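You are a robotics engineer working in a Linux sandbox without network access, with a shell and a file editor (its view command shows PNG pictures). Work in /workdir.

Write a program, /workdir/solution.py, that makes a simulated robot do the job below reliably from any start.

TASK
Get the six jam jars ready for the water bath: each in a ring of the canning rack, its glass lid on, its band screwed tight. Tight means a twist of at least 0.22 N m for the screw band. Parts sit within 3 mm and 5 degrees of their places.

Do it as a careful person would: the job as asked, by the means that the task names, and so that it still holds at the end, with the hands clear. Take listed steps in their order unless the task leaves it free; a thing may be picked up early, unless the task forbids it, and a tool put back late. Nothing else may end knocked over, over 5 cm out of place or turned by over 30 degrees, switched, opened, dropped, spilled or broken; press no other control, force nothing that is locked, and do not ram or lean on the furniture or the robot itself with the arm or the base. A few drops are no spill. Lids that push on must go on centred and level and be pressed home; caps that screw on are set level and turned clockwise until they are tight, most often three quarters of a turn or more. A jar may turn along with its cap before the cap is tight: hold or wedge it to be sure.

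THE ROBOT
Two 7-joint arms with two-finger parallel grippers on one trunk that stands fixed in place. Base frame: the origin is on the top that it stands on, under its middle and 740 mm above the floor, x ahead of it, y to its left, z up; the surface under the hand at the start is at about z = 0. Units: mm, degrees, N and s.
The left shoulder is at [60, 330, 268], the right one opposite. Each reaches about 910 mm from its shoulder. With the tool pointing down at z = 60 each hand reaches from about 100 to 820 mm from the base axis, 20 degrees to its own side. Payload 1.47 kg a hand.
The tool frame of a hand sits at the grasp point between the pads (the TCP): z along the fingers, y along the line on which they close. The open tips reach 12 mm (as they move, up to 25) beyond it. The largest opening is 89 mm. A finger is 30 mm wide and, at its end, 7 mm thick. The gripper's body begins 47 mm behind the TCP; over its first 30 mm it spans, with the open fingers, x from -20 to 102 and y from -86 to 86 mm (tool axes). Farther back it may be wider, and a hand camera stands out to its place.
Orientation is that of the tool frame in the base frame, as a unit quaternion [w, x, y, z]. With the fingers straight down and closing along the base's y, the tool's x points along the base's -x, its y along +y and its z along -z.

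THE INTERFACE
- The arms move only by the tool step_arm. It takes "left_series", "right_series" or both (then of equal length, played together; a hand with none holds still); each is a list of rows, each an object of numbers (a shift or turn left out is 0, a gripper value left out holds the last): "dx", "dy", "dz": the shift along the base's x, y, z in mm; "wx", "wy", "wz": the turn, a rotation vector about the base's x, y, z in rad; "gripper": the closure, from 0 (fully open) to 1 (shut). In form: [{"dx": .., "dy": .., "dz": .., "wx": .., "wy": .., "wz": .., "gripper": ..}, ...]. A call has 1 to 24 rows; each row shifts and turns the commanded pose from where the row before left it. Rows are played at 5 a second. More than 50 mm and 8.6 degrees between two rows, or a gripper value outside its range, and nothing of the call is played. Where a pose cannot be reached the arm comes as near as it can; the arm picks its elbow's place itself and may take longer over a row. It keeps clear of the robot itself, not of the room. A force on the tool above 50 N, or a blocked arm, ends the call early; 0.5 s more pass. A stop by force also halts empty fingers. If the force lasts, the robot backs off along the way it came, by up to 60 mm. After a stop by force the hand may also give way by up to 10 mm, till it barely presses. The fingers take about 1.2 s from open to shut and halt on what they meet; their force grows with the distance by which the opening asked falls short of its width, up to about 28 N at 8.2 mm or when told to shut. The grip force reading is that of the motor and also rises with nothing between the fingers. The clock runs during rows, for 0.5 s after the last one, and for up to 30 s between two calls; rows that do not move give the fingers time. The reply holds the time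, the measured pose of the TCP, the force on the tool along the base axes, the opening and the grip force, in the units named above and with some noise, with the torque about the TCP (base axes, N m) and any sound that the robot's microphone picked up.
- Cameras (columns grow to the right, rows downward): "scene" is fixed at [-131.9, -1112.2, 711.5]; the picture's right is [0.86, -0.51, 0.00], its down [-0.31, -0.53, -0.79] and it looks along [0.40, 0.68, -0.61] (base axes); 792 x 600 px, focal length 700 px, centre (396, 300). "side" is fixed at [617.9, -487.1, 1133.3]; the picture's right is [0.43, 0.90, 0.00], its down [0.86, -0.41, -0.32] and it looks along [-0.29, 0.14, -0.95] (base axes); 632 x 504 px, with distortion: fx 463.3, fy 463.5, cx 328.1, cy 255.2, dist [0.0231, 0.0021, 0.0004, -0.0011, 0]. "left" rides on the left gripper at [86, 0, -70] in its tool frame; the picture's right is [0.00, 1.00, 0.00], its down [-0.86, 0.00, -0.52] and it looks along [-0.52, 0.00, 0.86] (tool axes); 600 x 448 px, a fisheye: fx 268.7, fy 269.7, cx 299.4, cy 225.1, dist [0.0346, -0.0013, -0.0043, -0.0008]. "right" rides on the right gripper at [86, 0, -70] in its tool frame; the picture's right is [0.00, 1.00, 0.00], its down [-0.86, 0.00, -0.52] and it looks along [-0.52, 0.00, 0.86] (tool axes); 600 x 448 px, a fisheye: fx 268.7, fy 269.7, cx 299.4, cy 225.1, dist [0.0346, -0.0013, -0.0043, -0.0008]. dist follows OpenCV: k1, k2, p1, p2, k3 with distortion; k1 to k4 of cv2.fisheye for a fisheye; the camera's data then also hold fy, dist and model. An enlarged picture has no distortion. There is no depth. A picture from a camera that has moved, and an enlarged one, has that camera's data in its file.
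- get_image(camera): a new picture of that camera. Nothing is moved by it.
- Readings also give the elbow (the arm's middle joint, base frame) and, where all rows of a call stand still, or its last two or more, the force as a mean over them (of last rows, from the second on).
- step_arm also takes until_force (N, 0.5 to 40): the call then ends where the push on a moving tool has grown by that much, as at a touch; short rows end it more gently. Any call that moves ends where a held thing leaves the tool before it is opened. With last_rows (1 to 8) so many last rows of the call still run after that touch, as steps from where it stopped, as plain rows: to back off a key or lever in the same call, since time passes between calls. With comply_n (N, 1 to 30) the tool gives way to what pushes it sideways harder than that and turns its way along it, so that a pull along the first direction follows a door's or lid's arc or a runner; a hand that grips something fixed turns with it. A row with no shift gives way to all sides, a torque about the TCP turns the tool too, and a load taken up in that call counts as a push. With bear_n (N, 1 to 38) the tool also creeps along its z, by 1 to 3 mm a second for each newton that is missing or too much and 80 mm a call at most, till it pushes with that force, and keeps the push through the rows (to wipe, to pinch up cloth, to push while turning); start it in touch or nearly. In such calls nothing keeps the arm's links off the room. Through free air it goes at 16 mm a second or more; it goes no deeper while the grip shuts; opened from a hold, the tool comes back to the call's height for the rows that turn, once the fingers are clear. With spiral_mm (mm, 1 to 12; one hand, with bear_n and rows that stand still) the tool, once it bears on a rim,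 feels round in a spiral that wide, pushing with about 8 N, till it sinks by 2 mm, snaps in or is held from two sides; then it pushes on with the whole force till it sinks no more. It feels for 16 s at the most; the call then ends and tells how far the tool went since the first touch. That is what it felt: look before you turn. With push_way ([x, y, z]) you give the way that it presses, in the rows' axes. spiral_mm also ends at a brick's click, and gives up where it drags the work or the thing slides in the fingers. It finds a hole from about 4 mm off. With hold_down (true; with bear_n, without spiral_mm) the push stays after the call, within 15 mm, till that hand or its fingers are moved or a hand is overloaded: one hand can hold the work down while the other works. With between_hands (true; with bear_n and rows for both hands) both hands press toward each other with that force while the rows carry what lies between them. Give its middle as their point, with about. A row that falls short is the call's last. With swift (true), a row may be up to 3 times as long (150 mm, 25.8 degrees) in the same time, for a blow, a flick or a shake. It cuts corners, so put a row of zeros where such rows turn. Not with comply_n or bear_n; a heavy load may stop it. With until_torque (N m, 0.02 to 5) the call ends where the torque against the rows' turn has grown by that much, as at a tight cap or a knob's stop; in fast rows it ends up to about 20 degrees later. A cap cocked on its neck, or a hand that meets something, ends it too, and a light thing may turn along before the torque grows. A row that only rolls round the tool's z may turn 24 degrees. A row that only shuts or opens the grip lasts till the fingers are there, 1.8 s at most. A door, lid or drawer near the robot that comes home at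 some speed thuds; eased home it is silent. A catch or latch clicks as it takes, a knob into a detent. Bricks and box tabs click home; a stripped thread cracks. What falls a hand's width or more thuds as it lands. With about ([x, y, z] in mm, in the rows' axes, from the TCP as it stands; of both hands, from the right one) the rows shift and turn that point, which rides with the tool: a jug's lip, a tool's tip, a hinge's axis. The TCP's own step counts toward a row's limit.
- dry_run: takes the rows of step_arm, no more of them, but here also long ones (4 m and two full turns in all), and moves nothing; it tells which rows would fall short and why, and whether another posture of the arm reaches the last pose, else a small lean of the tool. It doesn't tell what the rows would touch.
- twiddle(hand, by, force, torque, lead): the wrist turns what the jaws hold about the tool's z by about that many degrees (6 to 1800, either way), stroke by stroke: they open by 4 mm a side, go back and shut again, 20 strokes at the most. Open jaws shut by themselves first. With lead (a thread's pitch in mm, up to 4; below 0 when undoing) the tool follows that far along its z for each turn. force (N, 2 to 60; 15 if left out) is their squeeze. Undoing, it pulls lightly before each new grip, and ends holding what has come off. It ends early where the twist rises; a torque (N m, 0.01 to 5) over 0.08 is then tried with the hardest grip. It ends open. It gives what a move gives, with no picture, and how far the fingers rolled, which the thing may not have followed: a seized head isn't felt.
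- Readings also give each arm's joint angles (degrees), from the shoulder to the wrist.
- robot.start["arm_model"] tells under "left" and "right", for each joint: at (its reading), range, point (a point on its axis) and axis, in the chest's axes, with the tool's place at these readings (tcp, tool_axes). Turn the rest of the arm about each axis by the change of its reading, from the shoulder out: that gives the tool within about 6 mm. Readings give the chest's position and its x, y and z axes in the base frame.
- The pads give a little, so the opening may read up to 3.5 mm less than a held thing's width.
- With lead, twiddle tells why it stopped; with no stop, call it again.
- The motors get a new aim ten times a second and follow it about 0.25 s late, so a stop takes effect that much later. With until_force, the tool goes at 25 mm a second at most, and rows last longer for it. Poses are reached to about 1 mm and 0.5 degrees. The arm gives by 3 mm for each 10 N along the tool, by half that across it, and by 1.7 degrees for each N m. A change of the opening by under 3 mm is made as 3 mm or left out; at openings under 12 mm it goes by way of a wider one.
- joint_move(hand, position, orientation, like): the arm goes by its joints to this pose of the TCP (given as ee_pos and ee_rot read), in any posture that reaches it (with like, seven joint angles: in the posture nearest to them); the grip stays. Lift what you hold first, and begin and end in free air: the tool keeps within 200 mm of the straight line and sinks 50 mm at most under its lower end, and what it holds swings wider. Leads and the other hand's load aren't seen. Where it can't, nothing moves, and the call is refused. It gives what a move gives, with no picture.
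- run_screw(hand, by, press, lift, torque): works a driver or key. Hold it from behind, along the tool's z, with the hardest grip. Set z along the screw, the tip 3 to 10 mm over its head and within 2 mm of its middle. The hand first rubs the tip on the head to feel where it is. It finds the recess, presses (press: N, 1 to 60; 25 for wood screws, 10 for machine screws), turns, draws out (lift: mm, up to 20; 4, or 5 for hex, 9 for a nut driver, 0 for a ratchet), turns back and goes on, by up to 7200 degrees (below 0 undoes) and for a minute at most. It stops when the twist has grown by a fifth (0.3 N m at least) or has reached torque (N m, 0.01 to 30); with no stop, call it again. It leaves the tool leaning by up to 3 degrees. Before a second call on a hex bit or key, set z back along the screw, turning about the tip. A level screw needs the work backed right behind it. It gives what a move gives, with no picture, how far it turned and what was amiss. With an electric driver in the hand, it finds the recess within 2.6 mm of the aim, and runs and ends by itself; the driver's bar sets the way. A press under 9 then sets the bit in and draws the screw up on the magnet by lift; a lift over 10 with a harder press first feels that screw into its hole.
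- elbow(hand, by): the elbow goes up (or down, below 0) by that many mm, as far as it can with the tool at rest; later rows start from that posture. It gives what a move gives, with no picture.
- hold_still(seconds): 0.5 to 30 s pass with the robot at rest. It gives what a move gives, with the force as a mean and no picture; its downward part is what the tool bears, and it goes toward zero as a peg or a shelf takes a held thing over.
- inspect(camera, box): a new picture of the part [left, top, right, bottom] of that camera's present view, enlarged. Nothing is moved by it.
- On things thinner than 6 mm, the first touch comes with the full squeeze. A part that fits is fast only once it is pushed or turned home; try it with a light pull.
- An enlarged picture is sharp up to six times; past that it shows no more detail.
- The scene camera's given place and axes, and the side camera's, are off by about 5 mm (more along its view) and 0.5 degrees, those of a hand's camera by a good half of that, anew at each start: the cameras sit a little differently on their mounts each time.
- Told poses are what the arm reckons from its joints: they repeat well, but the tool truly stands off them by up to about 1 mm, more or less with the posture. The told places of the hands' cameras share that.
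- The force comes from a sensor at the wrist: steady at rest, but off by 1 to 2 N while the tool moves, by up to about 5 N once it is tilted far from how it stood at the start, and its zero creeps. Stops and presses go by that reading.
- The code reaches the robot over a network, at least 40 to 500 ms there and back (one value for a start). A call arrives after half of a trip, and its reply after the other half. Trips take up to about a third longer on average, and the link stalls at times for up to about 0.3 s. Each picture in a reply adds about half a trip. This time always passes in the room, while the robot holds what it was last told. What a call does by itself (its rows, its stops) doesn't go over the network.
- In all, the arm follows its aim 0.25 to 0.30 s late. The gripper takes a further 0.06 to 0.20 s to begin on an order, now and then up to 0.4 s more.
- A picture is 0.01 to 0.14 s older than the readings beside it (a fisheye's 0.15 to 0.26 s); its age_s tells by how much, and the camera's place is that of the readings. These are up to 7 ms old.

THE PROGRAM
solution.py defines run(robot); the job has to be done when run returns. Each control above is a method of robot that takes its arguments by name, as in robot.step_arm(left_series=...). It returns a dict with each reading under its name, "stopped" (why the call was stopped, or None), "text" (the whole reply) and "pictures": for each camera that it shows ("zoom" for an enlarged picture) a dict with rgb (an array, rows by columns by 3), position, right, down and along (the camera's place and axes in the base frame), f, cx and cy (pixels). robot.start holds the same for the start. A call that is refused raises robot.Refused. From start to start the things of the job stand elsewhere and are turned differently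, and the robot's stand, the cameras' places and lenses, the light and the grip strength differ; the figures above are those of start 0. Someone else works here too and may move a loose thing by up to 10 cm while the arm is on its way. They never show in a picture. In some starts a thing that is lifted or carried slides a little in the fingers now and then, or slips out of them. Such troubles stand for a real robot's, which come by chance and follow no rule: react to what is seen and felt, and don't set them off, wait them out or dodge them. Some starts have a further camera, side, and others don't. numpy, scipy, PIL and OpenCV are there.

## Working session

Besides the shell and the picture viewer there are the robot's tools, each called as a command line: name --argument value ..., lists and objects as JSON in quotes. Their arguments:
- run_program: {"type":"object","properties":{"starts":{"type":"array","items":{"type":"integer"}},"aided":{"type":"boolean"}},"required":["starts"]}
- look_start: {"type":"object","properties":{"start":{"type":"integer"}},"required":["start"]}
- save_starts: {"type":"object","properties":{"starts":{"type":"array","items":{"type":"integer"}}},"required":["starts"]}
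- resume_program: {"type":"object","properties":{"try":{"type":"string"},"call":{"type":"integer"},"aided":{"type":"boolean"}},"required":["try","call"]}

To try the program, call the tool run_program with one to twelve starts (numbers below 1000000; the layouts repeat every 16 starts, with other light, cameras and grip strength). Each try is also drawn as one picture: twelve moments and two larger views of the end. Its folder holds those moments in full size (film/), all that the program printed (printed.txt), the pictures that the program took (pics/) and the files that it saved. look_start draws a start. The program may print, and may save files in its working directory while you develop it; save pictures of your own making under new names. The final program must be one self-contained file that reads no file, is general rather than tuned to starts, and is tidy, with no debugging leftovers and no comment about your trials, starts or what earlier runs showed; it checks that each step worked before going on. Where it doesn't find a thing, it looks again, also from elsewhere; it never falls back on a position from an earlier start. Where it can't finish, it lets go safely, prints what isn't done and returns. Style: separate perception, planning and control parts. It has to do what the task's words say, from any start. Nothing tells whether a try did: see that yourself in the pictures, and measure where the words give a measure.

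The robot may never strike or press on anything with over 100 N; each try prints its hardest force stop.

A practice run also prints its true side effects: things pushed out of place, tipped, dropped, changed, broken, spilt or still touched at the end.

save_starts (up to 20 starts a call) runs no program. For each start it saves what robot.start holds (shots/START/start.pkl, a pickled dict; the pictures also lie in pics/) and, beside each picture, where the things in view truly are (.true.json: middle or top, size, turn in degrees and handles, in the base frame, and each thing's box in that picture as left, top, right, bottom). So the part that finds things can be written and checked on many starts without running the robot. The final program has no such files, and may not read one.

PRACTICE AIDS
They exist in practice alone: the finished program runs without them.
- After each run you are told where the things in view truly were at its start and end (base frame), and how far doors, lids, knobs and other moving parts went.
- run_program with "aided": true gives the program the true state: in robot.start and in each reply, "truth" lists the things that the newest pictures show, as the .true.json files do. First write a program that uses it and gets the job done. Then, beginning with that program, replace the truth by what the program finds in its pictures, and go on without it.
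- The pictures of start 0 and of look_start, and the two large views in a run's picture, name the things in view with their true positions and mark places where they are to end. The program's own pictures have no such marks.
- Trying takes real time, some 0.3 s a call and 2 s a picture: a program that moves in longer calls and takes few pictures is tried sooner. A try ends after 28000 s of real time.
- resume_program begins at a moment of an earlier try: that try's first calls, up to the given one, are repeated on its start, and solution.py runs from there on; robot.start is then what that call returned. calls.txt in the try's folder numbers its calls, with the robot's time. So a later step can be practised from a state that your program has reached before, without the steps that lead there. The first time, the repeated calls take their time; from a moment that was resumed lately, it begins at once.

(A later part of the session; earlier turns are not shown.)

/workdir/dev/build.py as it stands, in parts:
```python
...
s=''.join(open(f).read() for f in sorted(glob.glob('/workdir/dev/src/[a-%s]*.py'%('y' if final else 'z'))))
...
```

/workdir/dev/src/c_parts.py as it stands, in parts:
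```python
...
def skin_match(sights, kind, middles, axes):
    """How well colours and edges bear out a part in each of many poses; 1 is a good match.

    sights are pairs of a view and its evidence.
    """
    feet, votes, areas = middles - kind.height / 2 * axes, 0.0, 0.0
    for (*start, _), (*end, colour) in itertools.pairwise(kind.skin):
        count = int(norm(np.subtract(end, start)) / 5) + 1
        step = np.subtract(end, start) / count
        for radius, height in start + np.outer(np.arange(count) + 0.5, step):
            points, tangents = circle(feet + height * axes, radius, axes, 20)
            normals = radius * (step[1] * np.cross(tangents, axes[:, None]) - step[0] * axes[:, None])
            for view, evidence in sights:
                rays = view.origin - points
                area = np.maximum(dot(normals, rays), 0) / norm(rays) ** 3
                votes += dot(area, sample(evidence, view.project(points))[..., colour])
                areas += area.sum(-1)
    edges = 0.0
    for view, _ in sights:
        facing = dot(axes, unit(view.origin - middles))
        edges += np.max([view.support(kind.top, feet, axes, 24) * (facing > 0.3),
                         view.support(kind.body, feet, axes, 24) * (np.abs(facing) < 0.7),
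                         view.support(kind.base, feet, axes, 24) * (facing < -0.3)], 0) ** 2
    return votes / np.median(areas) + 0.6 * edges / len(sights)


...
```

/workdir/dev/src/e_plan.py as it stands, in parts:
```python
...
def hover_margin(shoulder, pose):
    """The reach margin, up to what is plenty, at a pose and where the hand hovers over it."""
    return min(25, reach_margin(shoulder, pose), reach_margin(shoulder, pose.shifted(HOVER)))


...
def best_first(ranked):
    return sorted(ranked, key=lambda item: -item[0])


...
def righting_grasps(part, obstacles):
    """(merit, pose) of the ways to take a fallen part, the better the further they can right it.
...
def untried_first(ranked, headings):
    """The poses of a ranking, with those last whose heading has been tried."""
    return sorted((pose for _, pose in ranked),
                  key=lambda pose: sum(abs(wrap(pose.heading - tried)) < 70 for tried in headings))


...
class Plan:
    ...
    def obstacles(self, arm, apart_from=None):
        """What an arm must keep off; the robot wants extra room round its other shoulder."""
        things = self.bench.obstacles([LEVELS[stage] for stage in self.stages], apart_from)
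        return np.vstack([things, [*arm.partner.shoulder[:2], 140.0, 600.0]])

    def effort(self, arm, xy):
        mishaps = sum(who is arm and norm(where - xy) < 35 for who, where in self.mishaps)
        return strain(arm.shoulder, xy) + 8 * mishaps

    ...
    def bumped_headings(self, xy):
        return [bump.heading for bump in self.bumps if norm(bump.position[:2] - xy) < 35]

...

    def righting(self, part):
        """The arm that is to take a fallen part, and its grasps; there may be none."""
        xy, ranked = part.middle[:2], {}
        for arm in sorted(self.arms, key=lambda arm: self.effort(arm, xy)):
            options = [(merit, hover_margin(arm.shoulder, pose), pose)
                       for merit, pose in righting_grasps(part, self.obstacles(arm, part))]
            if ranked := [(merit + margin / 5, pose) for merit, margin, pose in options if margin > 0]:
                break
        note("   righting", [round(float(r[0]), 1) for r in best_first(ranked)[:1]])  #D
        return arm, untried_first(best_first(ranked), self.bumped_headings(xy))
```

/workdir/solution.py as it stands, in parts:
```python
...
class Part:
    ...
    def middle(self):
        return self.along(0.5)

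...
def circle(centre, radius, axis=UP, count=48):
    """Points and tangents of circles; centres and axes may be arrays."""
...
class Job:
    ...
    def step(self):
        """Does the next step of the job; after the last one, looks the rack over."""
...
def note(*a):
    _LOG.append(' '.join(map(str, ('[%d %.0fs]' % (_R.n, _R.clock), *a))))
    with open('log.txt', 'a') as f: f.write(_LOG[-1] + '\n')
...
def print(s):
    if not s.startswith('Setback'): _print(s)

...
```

```bash
cd /workdir; cat dev/src/f_arm.py dev/src/h_job.py dev/src/z_dev.py; cat dev/x7.py dev/x5.py dev/st.py
```

```text
# ---------------------------------------------------------------------------
# Control: the arms
# ---------------------------------------------------------------------------

FULL_OPENING = 88.8
MAX_ROWS = 24
HIGH_Z = 330.0          # the hand clears all things from here on
PARKED_POSTURE = (-80.0, -15.0, 0.0, 116.0, 0.0, 79.0, 0.0)


class Setback(Exception):
    """A step did not work out."""


class Moved(Setback):
    """A part is elsewhere than planned, and all else is in order."""


class OutOfReach(Setback):
    """An arm fell short of a pose without meeting anything."""


def row(shift=(0, 0, 0), rotation=(0, 0, 0)):
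    return dict(zip(("dx", "dy", "dz", "wx", "wy", "wz"), map(float, (*shift, *rotation))))


def rows_through(poses, step=45.0, degrees=8.4):
    """Rows that lead from the first pose through the others."""
    rows = []
    for old, new in itertools.pairwise(poses):
        shift, rotation = new.position - old.position, rotation_between(old.axes, new.axes)
        count = int(np.ceil(max(norm(shift) / step, np.degrees(norm(rotation)) / degrees, 1e-9)))
        rows += [row(shift / count, rotation / count) for _ in range(count)]
    return rows


class Link:
    """The robot with its newest readings."""

    def __init__(self, robot):
        self.robot, self.readings = robot, robot.start

    def ask(self, control, **arguments):
        try:
            return getattr(self.robot, control)(**arguments)
        except self.robot.Refused as refusal:
            raise Setback(f"{control} was refused: {refusal}") from refusal

    def call(self, control, **arguments):
        """Works a control that moves or waits, and tells why it stopped early, if it did."""
        self.readings = self.ask(control, **arguments)
        return self.readings["stopped"]


class Arm:
    """An arm with its hand and its camera."""

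    def __init__(self, link, hand):
        self.link, self.hand = link, hand
        self.side = 1 if hand == "left" else -1
        start = link.robot.start
        self.shoulder = np.add(start["chest position"], [60.0, 330.0 * self.side, 0.0])
        self.partner = None     # the other arm
        self.mount = np.zeros(6)
        self.table_colour = None
        self.held = None        # the part in the hand, in the tool's frame
        self.station = None     # name of the place where the arm waits
        self.aim = self.pose.position   # where the rows so far have sent the TCP

    def _reading(self, name):
        return np.array(self.link.readings[f"{self.hand}_{name}"], float)

    @property
    def pose(self):
        w, x, y, z = self._reading("ee_rot")
        return Pose(self._reading("ee_pos"), Rotation.from_quat([x, y, z, w]).as_matrix())

    @property
    def roll(self):
        return arm_plane(self.shoulder, self.pose)[2]

    @property
    def opening(self):
        return float(self._reading("width"))

    @property
    def gripping(self):
        return self._reading("finger_force") > 5 and self.opening > 10

    def settle(self):
        """Waits till the arm is at rest and gives the force and the moment on the tool."""
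        self.link.call("hold_still", seconds=0.5)
        return np.array([self._reading("ft_force"), self._reading("moment")])

    def look(self):
        self.settle()
        picture = self.link.ask("get_image", camera=self.hand)["pictures"][self.hand]
        keep(self, picture)  #D
        return View(picture, self.pose, self.opening, self.mount, self.table_colour)

    def play(self, rows, **options):
        """Plays any number of rows and tells why they stopped early, if they did."""
        self.station = None
        for first in range(0, len(rows), MAX_ROWS):
            series = {f"{self.hand}_series": rows[first:first + MAX_ROWS]}
            stopped = self.link.call("step_arm", **series, **options)
            if not stopped and "out of reach" in self.link.readings["text"]:
                stopped = "out of reach"
            if stopped:
                if "changed by" not in stopped: note("   stop:", stopped[:75], self.pose.position, len(rows))  #D
                if self.held and "left the tool" in stopped:
                    raise Setback(f"the {self.held.kind.name} slipped out of the hand")
                return stopped
        return None

    def follow(self, poses, step, **options):
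        """Plays rows through some poses.

        The hand lands a little beside each aim, so rows count from the aim, not from the hand.
        """
        off = self.pose.position - self.aim
        start = Pose(self.aim + off * (0.3 if norm(off) < 1.2 else 1.0), self.pose.axes)
        stopped = self.play(rows_through([start, *poses], step), **options)
        self.aim = self.pose.position if stopped else poses[-1].position
        return stopped

    def can_follow(self, poses):
        poses = [*poses[:-3:len(poses) // 12 + 1], *poses[-3:]]
        for step in (40, 80, 160, np.inf):
            rows = rows_through([self.pose, *poses], step, degrees=np.inf)
            if len(rows) <= MAX_ROWS:
                break
        reply = self.link.ask("dry_run", **{f"{self.hand}_series": rows})
        if "fall short" in reply["text"]: note("   dry:", reply["text"][:200])  #D
        return "fall short" not in reply["text"]

    def move(self, *poses):
        stopped = self.follow(poses, 30.0 if self.held else 45.0)
        if stopped not in (None, "out of reach"):
            raise Setback(f"the {self.hand} arm was stopped: {stopped}")
        if norm(self.pose.position - poses[-1].position) > 8:
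            note([l for l in self.link.readings["text"].split("\n") if "out of reach" in l], joints(self))  #D
            raise OutOfReach(f"the {self.hand} hand fell short of its aim")

    def touch(self, pose, force, step):
        """Goes gently to a pose, or till it meets something, and gives the way then left."""
        self.follow([pose], step, until_force=force)
        return float(norm(self.aim - pose.position))

    def spin(self, angle, step=23.0, **options):
        """Turns the hand about its own axis; clockwise from behind is positive."""
        count = int(abs(angle) / step) + 1
        rotation = self.pose.axes[:, 2] * np.radians(angle / count)
        return self.play([row(rotation=rotation)] * count, **options)

    def set_opening(self, width):
        if abs(self.opening - width) > 2:
            self.play([{"gripper": float(np.clip(1 - width / FULL_OPENING, 0, 1))}])

    def grip(self, kind, slack=4.0):
        """Shuts the hand on a part; opens it again unless it met its width, or by slack less."""
        before = self.opening
        self.set_opening(0.0)
        if not (self.gripping and -slack < self.opening - kind.width < 3.5):
            note("   width", self.opening)  #D
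            self.set_opening(before)
            raise Setback(f"the grip missed the {kind.name}")

    def let_go(self):
        self.set_opening(self.held.kind.width + 8)
        self.held = None
        self.move(self.pose.shifted(0.8 * HOVER))

    def raise_elbow(self):
        """Turning the hand makes the elbow drift sideways; this brings it back on top."""
        sideways = direction(arm_plane(self.shoulder, self.pose)[1] + 90)
        for _ in range(3):
            if abs((self._reading("elbow") - self.shoulder) @ sideways) > 90:
                self.link.call("elbow", hand=self.hand, by=300)

    def go_by_joints(self, pose, posture):
        x, y, z, w = Rotation.from_matrix(pose.axes).as_quat().tolist()
        if stopped := self.link.call("joint_move", hand=self.hand, position=pose.position.tolist(),
                                     orientation=[w, x, y, z], like=list(posture)):
            raise Setback(f"the {self.hand} arm was stopped: {stopped}")

    def outward_pose(self, distance, azimuth, roll, z):
        """A downward pose; its angles count towards the arm's own side of the robot."""
        position = self.shoulder + distance * direction(self.side * azimuth)
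        return Pose(at_height(position, z), tool_axes(self.side * (azimuth + roll)))

    def rise(self, z):
        """Lifts the hand to a height, drawing it in where it cannot go straight up."""
        pose = self.pose
        if pose.position[2] < z - 5:
            inward = unit(at_height(self.shoulder + [350, 0, 0] - pose.position, 0))
            free = pose.at_z(np.clip(pose.position[2], 150, z))
            ways = [(free, pose.at_z(z).shifted(by * inward)) for by in (0, 50, 100, 200)]
            with suppress(OutOfReach):
                self.move(*next(filter(self.can_follow, ways), ways[-1]))

    def park(self):
        """Takes the hand out of the other's way, to its own side of the table."""
        if self.station != "parked":
            self.rise(HIGH_Z)
            self.go_by_joints(self.outward_pose(400, 80, 0, HIGH_Z + 20), PARKED_POSTURE)
            self.station = "parked"


# ---------------------------------------------------------------------------
# The job
# ---------------------------------------------------------------------------

MAX_RIGHTINGS = 5       # after one setback


class Job:
    """Takes the steps in their order, and puts things right where one does not work out."""

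    def __init__(self, robot):
        link = Link(robot)
        left, right = self.arms = Arm(link, "left"), Arm(link, "right")
        left.partner, right.partner = right, left
        self.bench = Bench()
        self.plan = Plan(self.arms, self.bench)
        self.lookout = Lookout(self.plan)
        self.handler = Handler(self.plan, self.lookout)
        self.screwer = Screwer(self.plan, self.lookout)
        self.ring = 0           # the ring that is being worked at

    def work(self):
        upset = False
        while rings := self.plan.next_rings():
            self.ring = rings[0]
            if self.bench.rack: checkpoint(self)  #D
            try:
                if upset:
                    self.recover()
                    upset = False
                self.step()
            except Setback as setback:
                note("MOVED" if isinstance(setback, Moved) else "SETBACK", setback)  #D
                print(f"Setback: {setback}.")
                harmless = isinstance(setback, Moved)
                self.plan.setbacks[self.ring] += 0.5 if harmless else 1
                upset = not harmless and self.bench.rack is not None

    def step(self):
        """Does the next step of the job; after the last one, looks the rack over."""
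        rings = self.plan.next_rings()
        if self.bench.rack is None:
            self.lookout.take_stock()
        elif rings and self.plan.stages[rings[0]] == HAS_BAND:
            self.screw_next(rings)
        elif rings:
            self.fit_next(self.plan.stages[rings[0]], rings)
        if not self.plan.next_rings():
            self.lookout.read_rack()

    def fit_next(self, stage, rings):
        """Gives one of some rings the part that it lacks at a stage."""
        kinds = (JAR, CLOSED_JAR) if stage == EMPTY else (KINDS[stage],)
        parts = self.bench.parts(*kinds)
        transfer = self.plan.next_transfer(parts, rings)
        if not transfer:
            if any(self.handler.right(part) is not None for part in parts):
                raise Moved(f"a {kinds[0].name} had to be taken out of a tight spot")
            raise Setback(f"no {kinds[0].name} was within reach")
        arm, part, self.ring = transfer.arm, transfer.part, transfer.ring
        note(part.kind.name, part.xy, arm.hand, "ring", self.ring, self.bench.rack.ring(self.ring), transfer.leans)  #D
        self.handler.pick(arm, part, transfer.leans or LEANS)
        if not transfer.leans:
            self.handler.set_down(arm, MIDDLE)
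            raise Moved(f"the {part.kind.name} has to go on with the other hand")
        self.handler.place(arm, self.ring)
        self.plan.stages[self.ring] = HAS_BAND if part.kind is CLOSED_JAR else stage + 1

    def screw_next(self, rings):
        """Runs the band in one of some rings down, twists it tight and puts its jar back."""
        turner, self.ring = self.plan.next_screw(rings)
        note("screw ring", self.ring, self.bench.rack.ring(self.ring), turner.hand)  #D
        self.screwer.stand_by(turner.partner)
        pose = self.screwer.reach_round_band(turner, self.ring)
        self.screwer.run_down(turner, pose)
        self.plan.stages[self.ring] = EMPTY
        tight = self.screwer.tighten(turner, self.screwer.lift_by_band(turner, pose))
        self.handler.place(turner, self.ring)
        self.plan.stages[self.ring] = DONE if tight else HAS_BAND
        if not tight:
            raise Moved(f"the band in ring {self.ring + 1} needs more turns")

    def recover(self):
        """Lifts and empties both hands, looks at how things stand and picks up what has fallen."""
        xy = self.bench.rack.xy
        for arm in self.arms:
            if arm.held or not arm.station:
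                xy = arm.pose.position[:2]
                arm.rise(LOOK_Z)
                self.handler.empty_hand(arm)
                arm.set_opening(FULL_OPENING)
        self.lookout.read_rack()
        note_truth()  #D
        for _ in range(MAX_RIGHTINGS):
            part = self.lookout.search(xy)
            if not part or (xy := self.handler.right(part)) is None:
                break

    def finish(self):
        """Sets down what is held, takes the hands away and tells what is not done."""
        for arm in self.arms:
            with suppress(Setback):
                self.handler.empty_hand(arm)
            with suppress(Setback):
                if arm.held:
                    arm.touch(arm.pose.at_z(0), 3.0, 5.0)
                    arm.let_go()
            with suppress(Setback):
                arm.park()
        for ring, stage in enumerate(self.plan.stages, 1):
            if stage < DONE:
                print(f"Not done: ring {ring} {LACKS[stage]}.")


def run(robot):
    job = Job(robot)
    try:
        job.work()
    finally:
        job.finish()


# ------------------------------- dev only ----------------------------------
import os, pickle, time, traceback
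np.set_printoptions(precision=1, suppress=True, linewidth=200, sign=' ')
class _Counted:
    def __init__(s, robot, n=0): s._r, s.n, s.clock = robot, n, 0
    def __getattr__(s, k):
        v = getattr(s._r, k)
        if k in ('start', 'Refused'): return v
        def f(**kw):
            s.n += 1
            r = v(**kw); s.clock = r.get('clock', s.clock); s.truth = r.get('truth')
            for l in r.get('text', '').split('\n'):
                if any(w in l for w in ('heard', 'sound', 'thud', 'crack', 'click')): note('SOUND', l[:100])
            return r
        return f
_LOG = []
def note(*a):
    _LOG.append(' '.join(map(str, ('[%d %.0fs]' % (_R.n, _R.clock), *a))))
    with open('log.txt', 'a') as f: f.write(_LOG[-1] + '\n')
def near(xy, r=20): return ' '.join('%s%s y%d t%d' % (t['name'][0], [int(c) for c in t['centre']], t['yaw'], t['tilt']) for t in sorted(_R.truth or [], key=lambda t: t['name']) if norm(np.array(t['centre'][:2]) - xy[:2]) < r)
def joints(arm): return arm._reading('joint angles').round().astype(int).tolist()
def note_bench(job):
    for k in (*KINDS, CLOSED_JAR): note(k.name, len(job.bench.parts(k)), [p.xy.round().astype(int).tolist() for p in job.bench.parts(k)])
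def note_truth():
    for t in _R.truth or []:
        if t.get('tilt', 0) > 3 or (t['foot_top_z'][0] > 1 and not any(abs(t['foot_top_z'][0] - z) < 1.5 for z in {'red': (8,), 'gla': (82,), 'scr': (76, 78, 80, 82)}.get(t['name'][:3], ()))): note('ODD', t['name'], t['centre'], 'tilt', t.get('tilt'), t['foot_top_z'])
def _p(p): return p and (p.kind.name, p.foot, p.axis)
def _u(t): return t and Part({k.name: k for k in (*KINDS, CLOSED_JAR)}[t[0]], t[1], t[2])
def keep(arm, picture):
    pickle.dump(dict(cam={k: v for k, v in picture.items() if k != 'rgb'}, pose=(arm.pose.position, arm.pose.axes), opening=arm.opening, mount=arm.mount, held=_p(arm.held), hand=arm.hand, table=arm.table_colour, truth=_R.truth), open('v%03d.pkl' % _R.n, 'wb'))
def checkpoint(job):
    b = job.bench
    pickle.dump(dict(n=_R.n, stages=job.plan.stages, rack=(b.rack.xy, b.rack.yaw), loose=[_p(p) for p in b.loose], bare=b.bare, arms=[(a.mount, _p(a.held), a.station, a.table_colour) for a in job.arms]), open('ck%d.pkl' % _R.n, 'wb'))
def run(robot):
    global _R
    _R = _Counted(robot); t = time.time()
    job = Job(_R)
    if '_CK' in globals() and robot.start['clock'] > 1:
        import base64, zlib
        c = pickle.loads(zlib.decompress(base64.b64decode(_CK))); b = job.bench
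        _R.n = c['n']; job.plan.stages = c['stages']; b.rack = Rack(*c['rack']); b.loose = [_u(p) for p in c['loose']]; b.bare = c['bare']
        for a, (m, h, s, tc) in zip(job.arms, c['arms']): a.mount, a.held, a.station, a.table_colour = m, _u(h), s, tc
        job.lookout.surveys = 1
    try:
        (globals().get('experiment') or Job.work)(job); job.finish()
    except Exception:
        traceback.print_exc(limit=-2)
    note('end', job.plan.stages, 'real %.0f' % (time.time() - t))
    _print(*[l[:130] for l in _LOG if ('SETBACK' in l or 'MOVED' in l) and 'dropped' not in l][:4], _LOG[-1], sep='\n')
_print = print
def print(s):
    if not s.startswith('Setback'): _print(s)
def experiment(job):
    rng = np.random.default_rng(int(abs(job.arms[0].pose.position[0]) * 10) + _R.n); move = Arm.move; state = dict(lifting=False, rings=set())
    def dropping(arm, *poses):
        if arm.held and state['lifting'] and job.ring not in state['rings']:
            state['rings'].add(job.ring); off = direction(rng.uniform(0, 360)) * rng.uniform(4, 14)
            move(arm, arm.pose.shifted(45 * UP), arm.pose.shifted(off + rng.uniform(60, 180) * UP))
            arm.play([{'gripper': 1 - 66 / FULL_OPENING}]); note('DROP', arm.held.kind.name, arm.pose.position, off)
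            raise Setback('dropped')
        return move(arm, *poses)
    Arm.move = dropping
    lift = Screwer.lift_by_band
    def lifting(self, *a):
        state['lifting'] = True
        try: return lift(self, *a)
        finally: state['lifting'] = False
    Screwer.lift_by_band = lifting
    job.work()
def experiment(job):
    rng = np.random.default_rng(int(abs(job.arms[0].pose.position[0]) * 10) + _R.n)
    P = {'jar': 0.12, 'lid': 0.12, 'band': 0.12, 'closed jar': 0.3}; play = Arm.play; state = dict(righting=False, count=0)
    def dropping(arm, rows, **o):
        if arm.held and not o and len(rows) > 4 and 'dx' in rows[0] and state['count'] < 6 and rng.random() < P[arm.held.kind.name] and not state['righting']:
            k = int(rng.integers(2, len(rows))); state['count'] += 1
            rows = [dict(r) for r in rows[:k + 3]]; rows[k]['gripper'] = 1 - (arm.held.kind.width + 4) / FULL_OPENING
            play(arm, rows); note('DROP', arm.held.kind.name, arm.pose.position, 'from rack %.0f' % norm(arm.pose.position[:2] - job.bench.rack.xy))
            raise Setback('dropped')
        return play(arm, rows, **o)
    Arm.play = dropping
    right = Handler.right
    def careful(self, part):
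        state['righting'] = True
        try: return right(self, part)
        finally: state['righting'] = False
    Handler.right = careful
    job.work()
import sys,glob,re,os
for D in sorted(glob.glob('/workdir/runs/'+sys.argv[1]+'*')):
    out=os.path.basename(D); last=''
    for l in open(D+'/log.txt'):
        n=l[1:].split()[0]
        if 'DROP' in l: out+='\n  %s D'%n
        elif 'FALLEN [\'' in l:
            m=re.search(r"\('(.*?)', \[(.*?)\], (\d+), '(.*?)', '(.*)'",l)
            if m: t=re.findall(r't(\d+)',m[5]); out+=' <%s%s/%s z%d>'%(m[1][0],m[3],t[0] if t else '?',float(m[2].split(',')[2]))
            else: out+=' <>'
        elif 'righting []' in l: out+=' nograsp'
        elif 'took' in l: out+=' took'
        elif 'set down' in l: out+=' set(%s)'%re.search(r'lean (\S+)',l)[1]
        elif 'SETBACK' in l and 'dropped' not in l: out+=' !%s:%s'%(n,'bump' if 'met some' in l else 'slip' if 'slipped' in l else 'reach' if 'within reach' in l else l.split('SETBACK ')[1][:22].strip())
    print(out)
```

```bash
cd /workdir; cat dev/src/g_skills.py
```

```text
# ---------------------------------------------------------------------------
# Control: looking about, handling and screwing
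# ---------------------------------------------------------------------------

LOOK_Z = 230.0          # from here a hand's camera has the whole rack in view
# (distance, azimuth, roll) of the survey's views, from the arm's own side inwards.
SURVEY = ((380, 85, 90), (400, 45, 90), (400, 0, 90), (380, -45, -90), (330, -62, -130))

TIGHT = 0.42            # N m; a band keeps only part of the twist that it was turned with
TWIST_PER_DEGREE = 0.08
STROKE = 300.0          # degrees that the wrist can turn a band by
BAND_GRIP_Z = 102.0     # the fingers then stay above the jar's shoulder and turn the band alone
HOLD_Z = 222.0          # a level hand clears the racked jars here
LEVEL_POSTURE = (0.0, 15.0, 20.0, 135.0, 105.0, 75.0, 25.0)


class Skill:
    """What all skills share: the plan, and getting a hand about without touching anything."""

    def __init__(self, plan):
        self.plan, self.arms, self.bench = plan, plan.arms, plan.bench

    def travel(self, arm, xy, choices):
        """Goes to the first pose of the first choice of poses that the arm can follow.

        Gives the last pose of that choice; xy is the place that the choices are for.
        """
        choices, obstacles = list(itertools.islice(choices, 20)), self.plan.obstacles(arm)
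        for untwist in (arm.raise_elbow, arm.park) if choices else ():
            untwist()
            with suppress(OutOfReach):
                for poses in choices:
                    if way := self._way_to(arm, poses, obstacles):
                        if arm.held: note("   way", *[p.position.astype(int).tolist() for p in way[::-3][::-1]])  #D
                        arm.move(*way)
                        return poses[-1]
            note("   NO WAY", len(choices), joints(arm))  #D
        self.plan.mishaps.append((arm, xy))
        raise Setback(f"the {arm.hand} hand finds no free way")

    @staticmethod
    def _way_to(arm, poses, obstacles):
        ways = routes(arm.shoulder, arm.pose, poses[0], arm.opening, arm.held, obstacles)
        return next((way for way in itertools.islice(ways, 2)
                     if arm.can_follow([*way, *poses[1:]])), None)

    def hover(self, arm, xy, poses):
        """Goes over the first of some poses that the arm can get to, and gives that pose."""
        return self.travel(arm, xy, [(pose.shifted(HOVER), pose) for pose in poses])


class Lookout(Skill):
    """Takes the hands' cameras to where they see what has to be known."""

    def __init__(self, plan):
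        super().__init__(plan)
        self.surveys = 0

    def take_stock(self):
        """Finds the rack and the loose parts; where some are missing, looks from elsewhere."""
        for arm in self.arms:
            arm.rise(HIGH_Z + 20)
        for _ in range(2):
            if self.bench.rack is None or self.plan.missing_kinds():
                for view in self.survey():
                    self.bench.update(view)
                note_bench(self)  #D

    def survey(self):
        """Gives views of the whole table from both hands, each time from other places."""
        shift = wrap(self.surveys * 0.8, 2.0)
        self.surveys += 1
        views = {arm: [] for arm in self.arms}
        for arm in self.arms:
            arm.partner.park()
            arm.park()
            arm.set_opening(FULL_OPENING)
            for distance, azimuth, roll in SURVEY:
                goal = arm.outward_pose(distance + 110 * abs(shift), azimuth + 12 * abs(shift),
                                        roll + 25 * shift, HIGH_Z)
                arm.move(*swing(arm.shoulder, arm.pose, goal))
                views[arm].append(arm.look())
            arm.table_colour = np.median([view.table_colour for view in views[arm]], axis=0)
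        if self.bench.rack is None:
            self.locate_rack(views)
        for arm in self.arms:
            for view in views[arm]:
                view.remount(arm.mount)
        return [view for arm in self.arms for view in views[arm]]

    def locate_rack(self, views):
        """Finds the rack in each arm's views, and by it how the cameras sit on their mounts."""
        best = 0.4
        for arm in self.arms:
            rack, score, mount = match_rack(views[arm])
            note("rough", arm.hand, mount, score, rack)  #D
            if score > 0.4:
                arm.mount = mount
            if score > best:
                best, self.bench.rack = score, rack
        if self.bench.rack is None:
            raise Setback("the rack is not to be seen")
        for arm in reversed(self.arms):
            with suppress(Setback):
                self.calibrate(arm)

    def calibrate(self, arm):
        """Refines the mount of a hand's camera on four close views of the empty rack."""
        out = self.bench.rack.xy - arm.shoulder[:2]
        if norm(out) > 760:
            return
        arm.partner.park()
        centre = arm.shoulder[:2] + unit(out) * np.clip(norm(out), 290, 570)
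        views = []
        for roll, aside, z in ((-135, 60, 250), (-45, -60, 160), (45, 60, 250), (135, -60, 160)):
            axes = tool_axes(bearing(out) + arm.side * roll)
            self.travel(arm, centre, [[Pose(at_height(centre, z) + aside * axes[:, 1], axes)]])
            views.append(arm.look())
        rack, share, mount = fit_mount(views)
        note("calibrated", arm.hand, mount, share, rack)  #D
        if share > 0.55:
            self.bench.rack, arm.mount = rack, mount

    def views_of(self, arm, xy):
        """Yields views of a place from above, from one side after the other."""
        out = xy - arm.shoulder[:2]
        over = at_height(arm.shoulder[:2] + unit(out) * np.clip(norm(out), 230, 600), LOOK_Z)
        tried = []
        for _ in range(3):
            rolls = sorted(range(-150, 151, 30), key=lambda r: abs(r - arm.roll))
            poses = [Pose(over, tool_axes(bearing(out) + roll)) for roll in rolls
                     if all(abs(wrap(bearing(out) + roll - t)) > 80 for t in tried)]
            choices = [[pose.shifted(up * UP)] for up in (0, 100) for pose in poses]
            tried.append(self.travel(arm, xy, choices).heading)
            yield arm.look()

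    def inspect(self, xy):
        """Looks at a place from three sides, takes in the loose parts there and gives the views."""
        arm = self.plan.nearest_arm(xy)
        arm.partner.park()
        views = list(self.views_of(arm, xy))
        self.bench.update(*views)
        return views

    def read_rack(self):
        """Takes over how far each ring has got; on what is unexpected, two views have to agree."""
        sightings = defaultdict(list)
        for view in self.inspect(self.bench.rack.xy):
            self.bench.follow_rack(view)
            for place in itertools.product(range(RING_COUNT), KINDS):
                if part := self.bench.seated(view, *place):
                    sightings[place].append(part)
        note("read rack", [[len(sightings[r, k]) for k in KINDS] for r in range(6)], "was", self.plan.stages)  #D
        for ring, known in enumerate(self.plan.stages):
            seen = EMPTY
            for stage, kind in enumerate(KINDS, HAS_JAR):
                if sightings[ring, kind] and (stage <= known or agree(sightings[ring, kind])):
                    seen = stage
            self.plan.stages[ring] = DONE if (known, seen) == (DONE, HAS_BAND) else seen

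    def find_seated(self, arm, ring, kind):
        """Looks for a part in its ring, from where the hand is and then from other sides."""
        for view in itertools.chain([arm.look()], self.views_of(arm, self.bench.rack.ring(ring))):
            self.bench.follow_rack(view)
            if part := self.bench.seated(view, ring, kind):
                note("   seated", kind.name, part.foot - self.bench.rack.seat(ring, kind), "score %.2f" % part.score, near(part.foot))  #D
                return part
        raise Setback(f"no {kind.name} is to be seen in ring {ring + 1}")

    @staticmethod
    def check_hold(arm):
        """Measures how the held part sits in the fingers now, and gives the view."""
        view = arm.look()
        if not arm.gripping:
            raise Setback(f"the {arm.held.kind.name} is no longer in the hand")
        held = find_held(view, arm.held)
        note("   held", held.foot, "slid", held.foot - arm.held.foot, "turned %.1f" % angle_between(held.axis, arm.held.axis), "score %.2f" % held.score, joints(arm))  #D
        if held.score > 0.3:
            arm.held = held
        return view

    def search(self, xy):
        """Looks for missing parts round a place, then all over; gives a fallen one, or None."""
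        part = self._fallen_in(self.inspect(xy))
        if not part and self.plan.missing_kinds():
            views = self.survey()
            self.bench.update(*views)
            part = self._fallen_in(views)
            if not part and self.plan.missing_kinds():
                for view in views:
                    self.bench.update(view)
        if part and norm(part.middle[:2] - xy) > 80:
            part = self._fallen_in(self.inspect(part.middle[:2]))
        note_bench(self)  #D
        return part

    def _fallen_in(self, views):
        parts = find_fallen(views, self.plan.missing_kinds(), self.plan.known_parts(),
                            self.bench.open_places())
        part = next(filter(self.bench.bears, parts), None)
        note("FALLEN", [k.name for k in self.plan.missing_kinds()], part and (part.kind.name, part.middle.round().tolist(), round(part.tilt), "%.2f" % part.score, near(part.middle, 30)))  #D
        self.bench.fallen = [part] if part else []
        return part


class Handler(Skill):
    """Takes parts, seats them and sets them down."""

    def __init__(self, plan, lookout):
        super().__init__(plan)
        self.lookout = lookout

    def pick(self, arm, part, leans):
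        """Takes a loose part, following it if it has been moved."""
        kind, tried = part.kind, self.plan.bumped_headings(part.xy)
        arm.partner.park()
        arm.set_opening(kind.width + FINGER_ROOM)
        for _ in range(4):
            ranked = grasps(arm.shoulder, arm.roll, part, self.plan.obstacles(arm, part), leans)
            grasp = self.hover(arm, part.xy, untried_first(ranked, tried))
            seen = next((other for other in self.bench.update(arm.look())
                         if other.kind is kind and norm(other.xy - part.xy) < 45), None)
            if not seen:
                note("   not seen; gone", part not in self.bench.loose)  #D
                tried.append(grasp.heading)
                if part in self.bench.loose and len(tried) < 2:
                    continue
                self.bench.forget(part)
                raise Moved(f"a {kind.name} is no longer where it was seen")
            shift, part = seen.foot - part.foot, seen
            grasp = grasp.shifted(shift)
            room = clearance(grasp, hand_points(arm.opening), self.plan.obstacles(arm, part))
            note("   pick", part.xy, "moved %.1f room %.1f score %.2f" % (norm(shift), room, part.score), "lean %.0f" % angle_between(grasp.axes[:, 2], -UP), joints(arm))  #D
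            if norm(shift) < 10 and room > 1:
                self.take(arm, part, grasp)
                return
        raise Setback(f"the {kind.name} does not stay in one place")

    def take(self, arm, part, grasp):
        kind = part.kind
        arm.move(grasp.shifted((kind.height - kind.tip_z + 20) * way_out(grasp)))
        if arm.touch(grasp, 5.0, 5.0) > 2.5:
            self.plan.bumps.append(grasp)
            raise Setback(f"the fingers met something on their way round the {kind.name}")
        arm.grip(kind, slack=4.0 if part.tilt < 5 else 14.0)
        arm.held = arm.pose.local(part)
        arm.held.foot[1] = 0.0      # the fingers have centred it
        self.bench.forget(part)

    def place(self, arm, ring):
        """Seats the held part in or over a ring, lets go of it and sees that it sits."""
        kind, tried = arm.held.kind, []
        for _ in range(2):
            if self.feel_home(arm, self.sight(arm, ring, tried)):
                arm.let_go()
                self.lookout.find_seated(arm, ring, kind)
                return
        raise Setback(f"the {kind.name} does not go home in ring {ring + 1}")

    def sight(self, arm, ring, tried):
        """Measures the held part and its place in one picture; gives the pose that seats it."""
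        kind = arm.held.kind
        for wanted in (0.7, 0.6, 0.0, 0.0):
            planned = self.bring(arm, ring, tried)
            tried.append(planned.heading)
            view = self.lookout.check_hold(arm)
            self.bench.follow_rack(view)
            seat = self.bench.rack.seat(ring, kind)
            if kind in BASES:
                base = self.bench.seated(view, ring, BASES[kind])
                note("   base", base and (base.xy - seat[:2], "%.2f" % base.score))  #D
                if base is None or base.score < wanted:
                    continue
                seat = at_height(base.xy, kind.seat_z)
            pose = holding_pose(arm.held, seat, planned.heading)
            if norm(pose.position - planned.position) < 8:
                return pose
        raise Setback(f"the place for the {kind.name} in ring {ring + 1} is not plainly seen")

    def bring(self, arm, ring, tried):
        """Carries the held part to a ring, best from outside the rack; gives the seating pose.

        A lid or band stops a little short, so that the camera sees the jar's top beside it.
        """
        rack, kind = self.bench.rack, arm.held.kind
        seat, obstacles = rack.seat(ring, kind), self.plan.obstacles(arm)
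        points, short = hand_points(arm.opening, arm.held), 45 if kind in BASES else 0

        def way_in(pose):
            way = [pose.shifted(-short * direction(pose.heading)), pose]
            z = max(passing_z(step, points, obstacles) for step in way)
            return [step.at_z(z) for step in way] + [pose]

        inward = wrap(bearing(rack.xy - seat[:2]) - bearing(seat - arm.shoulder))
        ranked = ranked_poses(arm.shoulder, inward, arm.held, seat,
                              self.plan.obstacles(arm, ring), placing=True)
        return self.travel(arm, seat[:2], map(way_in, untried_first(ranked, tried)))

    @staticmethod
    def feel_home(arm, pose):
        """Lowers the held part to its seat; where it catches on a rim, feels which way to go."""
        kind, seat_z = arm.held.kind, pose.position[2]
        depth = kind.entry_z - kind.seat_z
        arm.move(pose.at_z(arm.pose.position[2]))
        if arm.touch(pose.shifted((depth + 3) * UP), 4.0, 5.0) > 3:
            return False
        unloaded = arm.settle()
        for _ in range(10):
            arm.touch(pose.shifted(-3 * UP), 3.0, 1.5)
            caught = arm.pose
            gap = caught.position[2] - seat_z
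            note("   touched gap %.1f" % gap, caught.position[:2])  #D
            if gap < min(depth / 3, 5):
                return True
            arm.move(caught.shifted(-1.5 * UP))
            way = way_off_rim(arm.pose, arm.held, *(arm.settle() - unloaded))
            pose = Pose(caught.position + kind.play * way, pose.axes).at_z(seat_z)
            arm.move(pose.shifted((gap + 2.5) * UP))
        return False

    def set_down(self, arm, near):
        """Stands the held part on a free spot of the table near a place, and gives that spot."""
        for _ in range(3):
            obstacles = self.plan.obstacles(arm)
            poses = standing_poses(arm.shoulder, arm.roll, stance(arm.held),
                                   self.bench.free_spots(obstacles), near, obstacles)
            pose = self.travel(arm, near, ((pose.shifted(50 * UP), pose) for pose in poses))
            foot = pose.world(stance(arm.held)).foot
            self.bench.update(self.lookout.check_hold(arm))
            pose = holding_pose(stance(arm.held), foot, pose.heading)
            if clearance(pose, hand_points(arm.opening, arm.held), self.plan.obstacles(arm)) > 2:
                break
        arm.touch(pose.shifted(-10 * UP), 3.0, 3.0)
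        note("   set down", foot, "gap %.1f lean %.0f" % (arm.pose.position[2] - pose.position[2], upright_lean(stance(arm.held).axis)), joints(arm))  #D
        arm.let_go()
        self.bench.update(arm.look())
        return foot[:2]

    def empty_hand(self, arm):
        if arm.held and arm.gripping:
            arm.partner.park()
            self.set_down(arm, arm.pose.position[:2])
        arm.held = None

    def right(self, part):
        """Takes a part however it lies, sets it down as upright as it can; gives where, or None."""
        arm, poses = self.plan.righting(part)
        if not poses:
            return None
        arm.partner.park()
        arm.set_opening(part.kind.width + FINGER_ROOM)
        self.take(arm, part, self.hover(arm, part.middle[:2], poses))
        note("   took", arm.hand, arm.opening, "lean %.0f" % upright_lean(arm.pose.axes[2]), joints(arm))  #D
        arm.move(arm.pose.shifted(GAP * UP))
        xy = self.set_down(arm, part.middle[:2])
        note_truth()  #D
        arm.park()
        return xy


class Screwer(Skill):
    """Screws bands on: one arm turns, and the other holds the jar."""

    def __init__(self, plan, lookout):
        super().__init__(plan)
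        self.lookout = lookout

    def stand_by(self, holder):
        """Brings the holding hand, level and open, to the side of the rack."""
        if holder.station != "standing by":
            holder.partner.park()
            holder.rise(HIGH_Z)
            holder.set_opening(FULL_OPENING)
            xy = self.bench.rack.xy + [0, 260 * holder.side]
            holder.go_by_joints(side_pose(holder.side, at_height(xy, HIGH_Z)), LEVEL_POSTURE)
            holder.move(side_pose(holder.side, at_height(xy, HOLD_Z + 10)))
            holder.station = "standing by"

    def reach_round_band(self, arm, ring):
        """Puts the open fingers round a seated band, with the wrist wound back; gives that pose."""
        xy = self.bench.rack.ring(ring)
        axes = tool_axes(bearing(xy - arm.shoulder[:2]) + STROKE / 2)
        arm.rise(200.0)
        arm.set_opening(BAND.width + 8)
        self.hover(arm, xy, [Pose(at_height(xy, BAND_GRIP_Z), axes)])
        band = self.lookout.find_seated(arm, ring, BAND)
        pose = Pose(at_height(band.xy, BAND_GRIP_Z), axes)
        self.travel(arm, xy, [(pose.shifted(35 * UP), pose.shifted(-6 * UP))])
        if arm.touch(pose, 5.0, 5.0) > 2.5:
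            raise Setback("the fingers met something on their way round the band")
        return pose

    @staticmethod
    def run_down(arm, pose):
        """Turns a band down its thread till it sinks no more, as the jar then turns along."""
        for stroke in range(5):
            if stroke:
                arm.spin(-STROKE)
                arm.move(pose)
            arm.grip(BAND)
            before = arm.pose.position[2]
            stopped = arm.spin(STROKE, bear_n=8.0)
            sunk = before - arm.pose.position[2]
            arm.set_opening(BAND.width + 8)
            if stopped:
                raise Setback("the band does not turn as it should")
            note("   stroke sunk %.1f from %.1f" % (sunk, before), arm.pose.position, near(pose.position))  #D
            if sunk < 1.5 and stroke:
                return

    def lift_by_band(self, turner, pose):
        """Lifts a closed jar to where the other hand can hold it, and gives that hand's pose."""
        _, azimuth, roll = arm_plane(turner.shoulder, turner.pose)
        turner.spin(roll - lifting_roll(azimuth))
        turner.move(Pose(pose.position - 2 * UP, turner.pose.axes))
        jar = Part(CLOSED_JAR, at_height(turner.pose.position, JAR.seat_z))
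        way, hold = self._meeting(turner, jar)
        empty = turner.settle()[0]
        turner.grip(BAND)
        turner.held = turner.pose.local(jar)
        band = turner.pose.local(Part(BAND, at_height(jar.xy, BAND.seat_z)))
        turner.move(*way)
        weight = (empty - turner.settle()[0])[2]
        note("   lifted", hold.position, "weight %.1f" % weight, turner.held.foot)  #D
        if weight < 1.8:
            turner.held = band
            raise Setback("the band came off without its jar")
        return hold

    def _meeting(self, turner, jar):
        """The shortest way up to where the other hand can hold a jar, and that hand's pose."""
        holder = turner.partner
        back = np.array([0.0, holder.side, 0.0])
        free = turner.pose.shifted((TRAVEL_Z - JAR.seat_z) * UP)
        for shift in range(0, 321, 40):
            foot = at_height(jar.xy + shift * unit(MIDDLE + 150 * back[:2] - jar.xy), HOLD_Z - 30)
            way = [free, turner.pose.shifted(foot - jar.foot)]
            hold = side_pose(holder.side, foot + 30 * UP + 6 * back)
            if (holder.can_follow([hold.shifted(90 * back), hold.shifted(-10 * back)])
                    and turner.can_follow(way)):
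                return way, hold
        self.plan.mishaps.append((turner, jar.xy))
        raise Setback("the two hands do not meet")

    def tighten(self, turner, hold):
        """Holds a lifted jar with the other hand and tells whether its band became tight."""
        holder, back = turner.partner, -hold.axes[:, 2]
        waiting, unloaded = holder.pose, turner.settle()[1]
        try:
            holder.move(hold.shifted(90 * back), hold.shifted(50 * back))
            if holder.touch(hold, 5.0, 5.0) > 3:
                raise Setback("the fingers met something on their way round the lifted jar")
            holder.grip(JAR)
            return self._twist(turner, unloaded) > TIGHT
        finally:
            holder.set_opening(FULL_OPENING)
            holder.move(hold.shifted(90 * back), waiting)
            holder.station = "standing by"

    @staticmethod
    def _twist(arm, unloaded):
        """Turns on in steps till the band is tight or the wrist at its end; gives the twist."""
        twist = 0.0
        for step in range(16):
            room = arm.roll + STROKE / 2
            if twist > TIGHT or room < 0:
                break
            if twist < 0.08 and step % 4 == 3 and room > 20:
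                arm.spin(room - 12, step=3.0, until_torque=0.15)
            else:
                arm.spin(min(1 + (TIGHT - twist) / TWIST_PER_DEGREE, 4.0))
            twist = (arm.settle()[1] - unloaded)[2]
            note("   twist %.2f heading %.1f" % (twist, arm.pose.heading), near(arm.pose.position))  #D
        return twist
```

```bash
cd /workdir; ls runs | tail -12; D=runs/037_start53; ls $D | grep -v '^v\|^ck' ; sed -n '680,700p' $D/calls.txt | cut -c1-260; grep -n '^\[\(6[6-9][0-9]\|7[0-2][0-9]\) ' $D/log.txt | cut -c1-220
```

```text
036_start70
036_start71
036_start72
036_start73
037_start53
037_start56
037_start74
037_start75
037_start76
037_start77
037_start78
037_start79
calls.txt
film
film.png
log.txt
pics
printed.txt
solution.py
680 1140.2 s step_arm
681 1141.8 s step_arm
682 1142.6 s step_arm
683 1142.6 s dry_run
684 1142.7 s dry_run
685 1143.7 s hold_still
686 1145.4 s step_arm
687 1147.2 s step_arm
688 1148.7 s step_arm
689 1149.9 s step_arm
690 1149.9 s dry_run
691 1151.4 s step_arm
692 1153.8 s joint_move
693 1153.8 s dry_run
694 1155.5 s step_arm
695 1156.6 s hold_still
696 1156.6 s get_image
697 1156.7 s dry_run
698 1160.1 s step_arm
699 1161.2 s hold_still
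700 1161.2 s get_image
225:[664 1107s]    rack [ 373.1    9.7] 96.22 0.46
226:[664 1107s]    seated band [ 0.3 -0.9  0. ] score 0.98 g[301, 41, 89] y-1 t0 r[301, 41, 48] y166 t0
227:[670 1118s]    stroke sunk 3.0 from 102.2 [ 300.3   40.3   99.1] g[300, 40, 89] y-10 t0 r[300, 41, 48] y157 t0
228:[675 1129s]    stroke sunk 2.8 from 102.5 [ 301.9   40.7   99.6] g[301, 41, 89] y-59 t0 r[302, 41, 48] y109 t0
229:[680 1140s]    stroke sunk 0.4 from 102.1 [ 300.5   41.1  101.7] g[302, 41, 89] y3 t0 r[302, 41, 48] y171 t0
230:[688 1149s] SOUND heard: thud
231:[688 1149s] DROP closed jar [ 296.9   42.1  236.1] [-4.1  0.8  0. ]
232:[688 1149s] SETBACK dropped
233:[692 1151s] SETBACK joint_move was refused: it found no way there; nothing moved
234:[693 1151s] SETBACK joint_move was refused: it found no way there; nothing moved
235:[706 1166s]    rack [ 373.9    9.5] 96.2 0.46
236:[706 1166s]    rack [ 373.6    9.7] 96.17 0.45
237:[706 1166s]    rack [ 373.6    9.8] 96.19 0.47
238:[706 1166s] read rack [[0, 1, 3], [0, 0, 0], [0, 0, 3], [0, 0, 3], [0, 0, 3], [0, 0, 3]] was [4, 0, 3, 3, 3, 3]
239:[706 1166s] ODD glass lid [350.0, 29.0, 77.0] tilt 73 [40.0, 114.0]
240:[706 1166s] ODD red jam jar [312.0, 39.0, 66.0] tilt 73 [18.0, 115.0]
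241:[725 1199s] FALLEN ['closed jar', 'jar', 'lid', 'band'] None
```

```bash
cd /workdir; D=runs/037_start79; sed -n '512,523p;795,804p' $D/calls.txt | cut -c1-260; grep -n '^\[\(5[0-2][0-9]\|79[0-9]\|80[0-9]\) ' $D/log.txt | cut -c1-320
```

```text
512 911.6 s get_image
513 914.1 s step_arm
514 915.8 s elbow
515 916.0 s dry_run
516 921.5 s step_arm
517 924.2 s step_arm
518 925.3 s hold_still
519 925.4 s get_image
520 926.9 s step_arm
521 927.1 s dry_run
522 928.6 s step_arm
523 929.9 s step_arm
795 1394.0 s elbow
796 1394.1 s dry_run
797 1399.8 s step_arm
798 1400.9 s hold_still
799 1401.0 s get_image
800 1407.4 s step_arm
801 1408.5 s step_arm
802 1409.6 s step_arm
803 1409.7 s dry_run
804 1413.4 s step_arm
172:[500 888s]    way [474, -130, 63] [499, -24, 145] [507, 61, 131] [493, 117, 135] [456, 142, 103] [401, 141, 136] [358, 132, 136]
173:[504 899s]    held [  0.5   0.1  25.3] slid [-0.   0.1  0. ] turned 0.0 score 0.97 [-64, -53, 102, 102, 55, 74, 100]
174:[504 899s]    rack [ 367.3    7.9] 88.98 0.3
175:[504 899s]    base (array([ 0.7, -1.4]), '0.93')
176:[508 908s]    touched gap -0.3 [ 369.6   86.9]
177:[512 912s]    rack [ 367.     8.2] 88.98 0.47
178:[512 912s]    seated band [ 0.7 -1.5 -0.4] score 0.99 g[370, 87, 89] y150 t0 r[370, 87, 48] y-12 t0
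179:[512 912s] band [ 185.3 -402.6] right ring 5 [ 437.   47.] (0, 8, 16, 24, 32, -24, -32, -40)
180:[519 925s]    pick [ 185.8 -403. ] moved 0.6 room 25.0 score 0.98 lean 16 [-159, 76, 131, 165, -35, 96, 50]
181:[520 927s]    stop: out of reach [ 187.9 -404.3  104.9] 2
182:[520 927s] ["right hand out of reach, approached as far as the arm can: row 2 (row 2: the arm would meet the robot's body; short by 42.0 mm and 0.0 degrees)"] [-159, 77, 120, 170, -45, 92, 51]
183:[520 927s] SETBACK the right hand fell short of its aim
275:[793 1391s]    took right 58.4 lean -16 [4, 34, 51, 112, -14, 49, -90]
276:[796 1394s]    way [334, 119, 127] [287, 161, 118] [254, 192, 118] [232, 202, 118] [216, 187, 118] [203, 141, 118] [195, 94, 108]
277:[799 1401s]    held [-44.    1.4  38.3] slid [ 0.   1.4 -0. ] turned 0.0 score 0.88 [126, 24, -25, 154, 60, -45, 2]
278:[800 1407s]    set down [ 200.  100.    0.] gap -1.2 lean -56 [119, 36, -19, 152, 53, -50, 14]
279:[802 1410s]    stop: out of reach [ 195.3   96.7  105.8] 3
280:[802 1410s] ["right hand out of reach, approached as far as the arm can: row 2 (row 2: the arm would meet the robot's body; short by 18.0 mm and 0.0 degrees)"] [123, 24, -21, 153, 61, -46, 0]
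281:[802 1410s] SETBACK the right hand fell short of its aim
```

```bash
cd /workdir; python3 - <<'E'
import re
p='dev/src/e_plan.py'; s=open(p).read()
old=s[s.index("    def righting(self, part):"):]
new='''    def righting(self, part):
        """The arm that is to take a fallen part, and its grasps; there may be none."""
        xy = part.middle[:2]
        for arm in sorted(self.arms, key=lambda arm: self.effort(arm, xy)):
            ranked = [(merit + margin / 5, pose)
                      for merit, pose in righting_grasps(part, self.obstacles(arm, part))
                      if (margin := hover_margin(arm.shoulder, pose)) > 0]
            if ranked:
                break
        note("   righting", [round(float(r[0]), 1) for r in best_first(ranked)[:1]])  #D
        return arm, untried_first(best_first(ranked), self.bumped_headings(xy))


'''
print(repr(old[-120:]))
open(p,'w').write(s.replace(old,new))
E
python3 dev/build.py final; awk 'length>100' solution.py; python3 dev/build.py dev/x7.py
```

```text
'for r in best_first(ranked)[:1]])  #D\n        return arm, untried_first(best_first(ranked), self.bumped_headings(xy))\n\n\n'
unused ['HAS_LID', 'run'] []
2050 lines
            normals = radius * (step[1] * np.cross(tangents, axes[:, None]) - step[0] * axes[:, None])
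2154 lines
```

```bash
cd /workdir; python3 - <<'E'
p='dev/src/c_parts.py'; s=open(p).read()
old='''        step = np.subtract(end, start) / count
        for radius, height in start + np.outer(np.arange(count) + 0.5, step):
            points, tangents = circle(feet + height * axes, radius, axes, 20)
            normals = radius * (step[1] * np.cross(tangents, axes[:, None]) - step[0] * axes[:, None])
'''
new='''        out, up = np.subtract(end, start) / count
        for radius, height in start + np.outer(np.arange(count) + 0.5, (out, up)):
            points, tangents = circle(feet + height * axes, radius, axes, 20)
            normals = radius * (up * np.cross(tangents, axes[:, None]) - out * axes[:, None])
'''
assert old in s
open(p,'w').write(s.replace(old,new))
E
python3 dev/build.py final; awk 'length>100' solution.py; python3 dev/build.py dev/x7.py
```

```text
unused ['HAS_LID', 'run'] []
2050 lines
2154 lines
```

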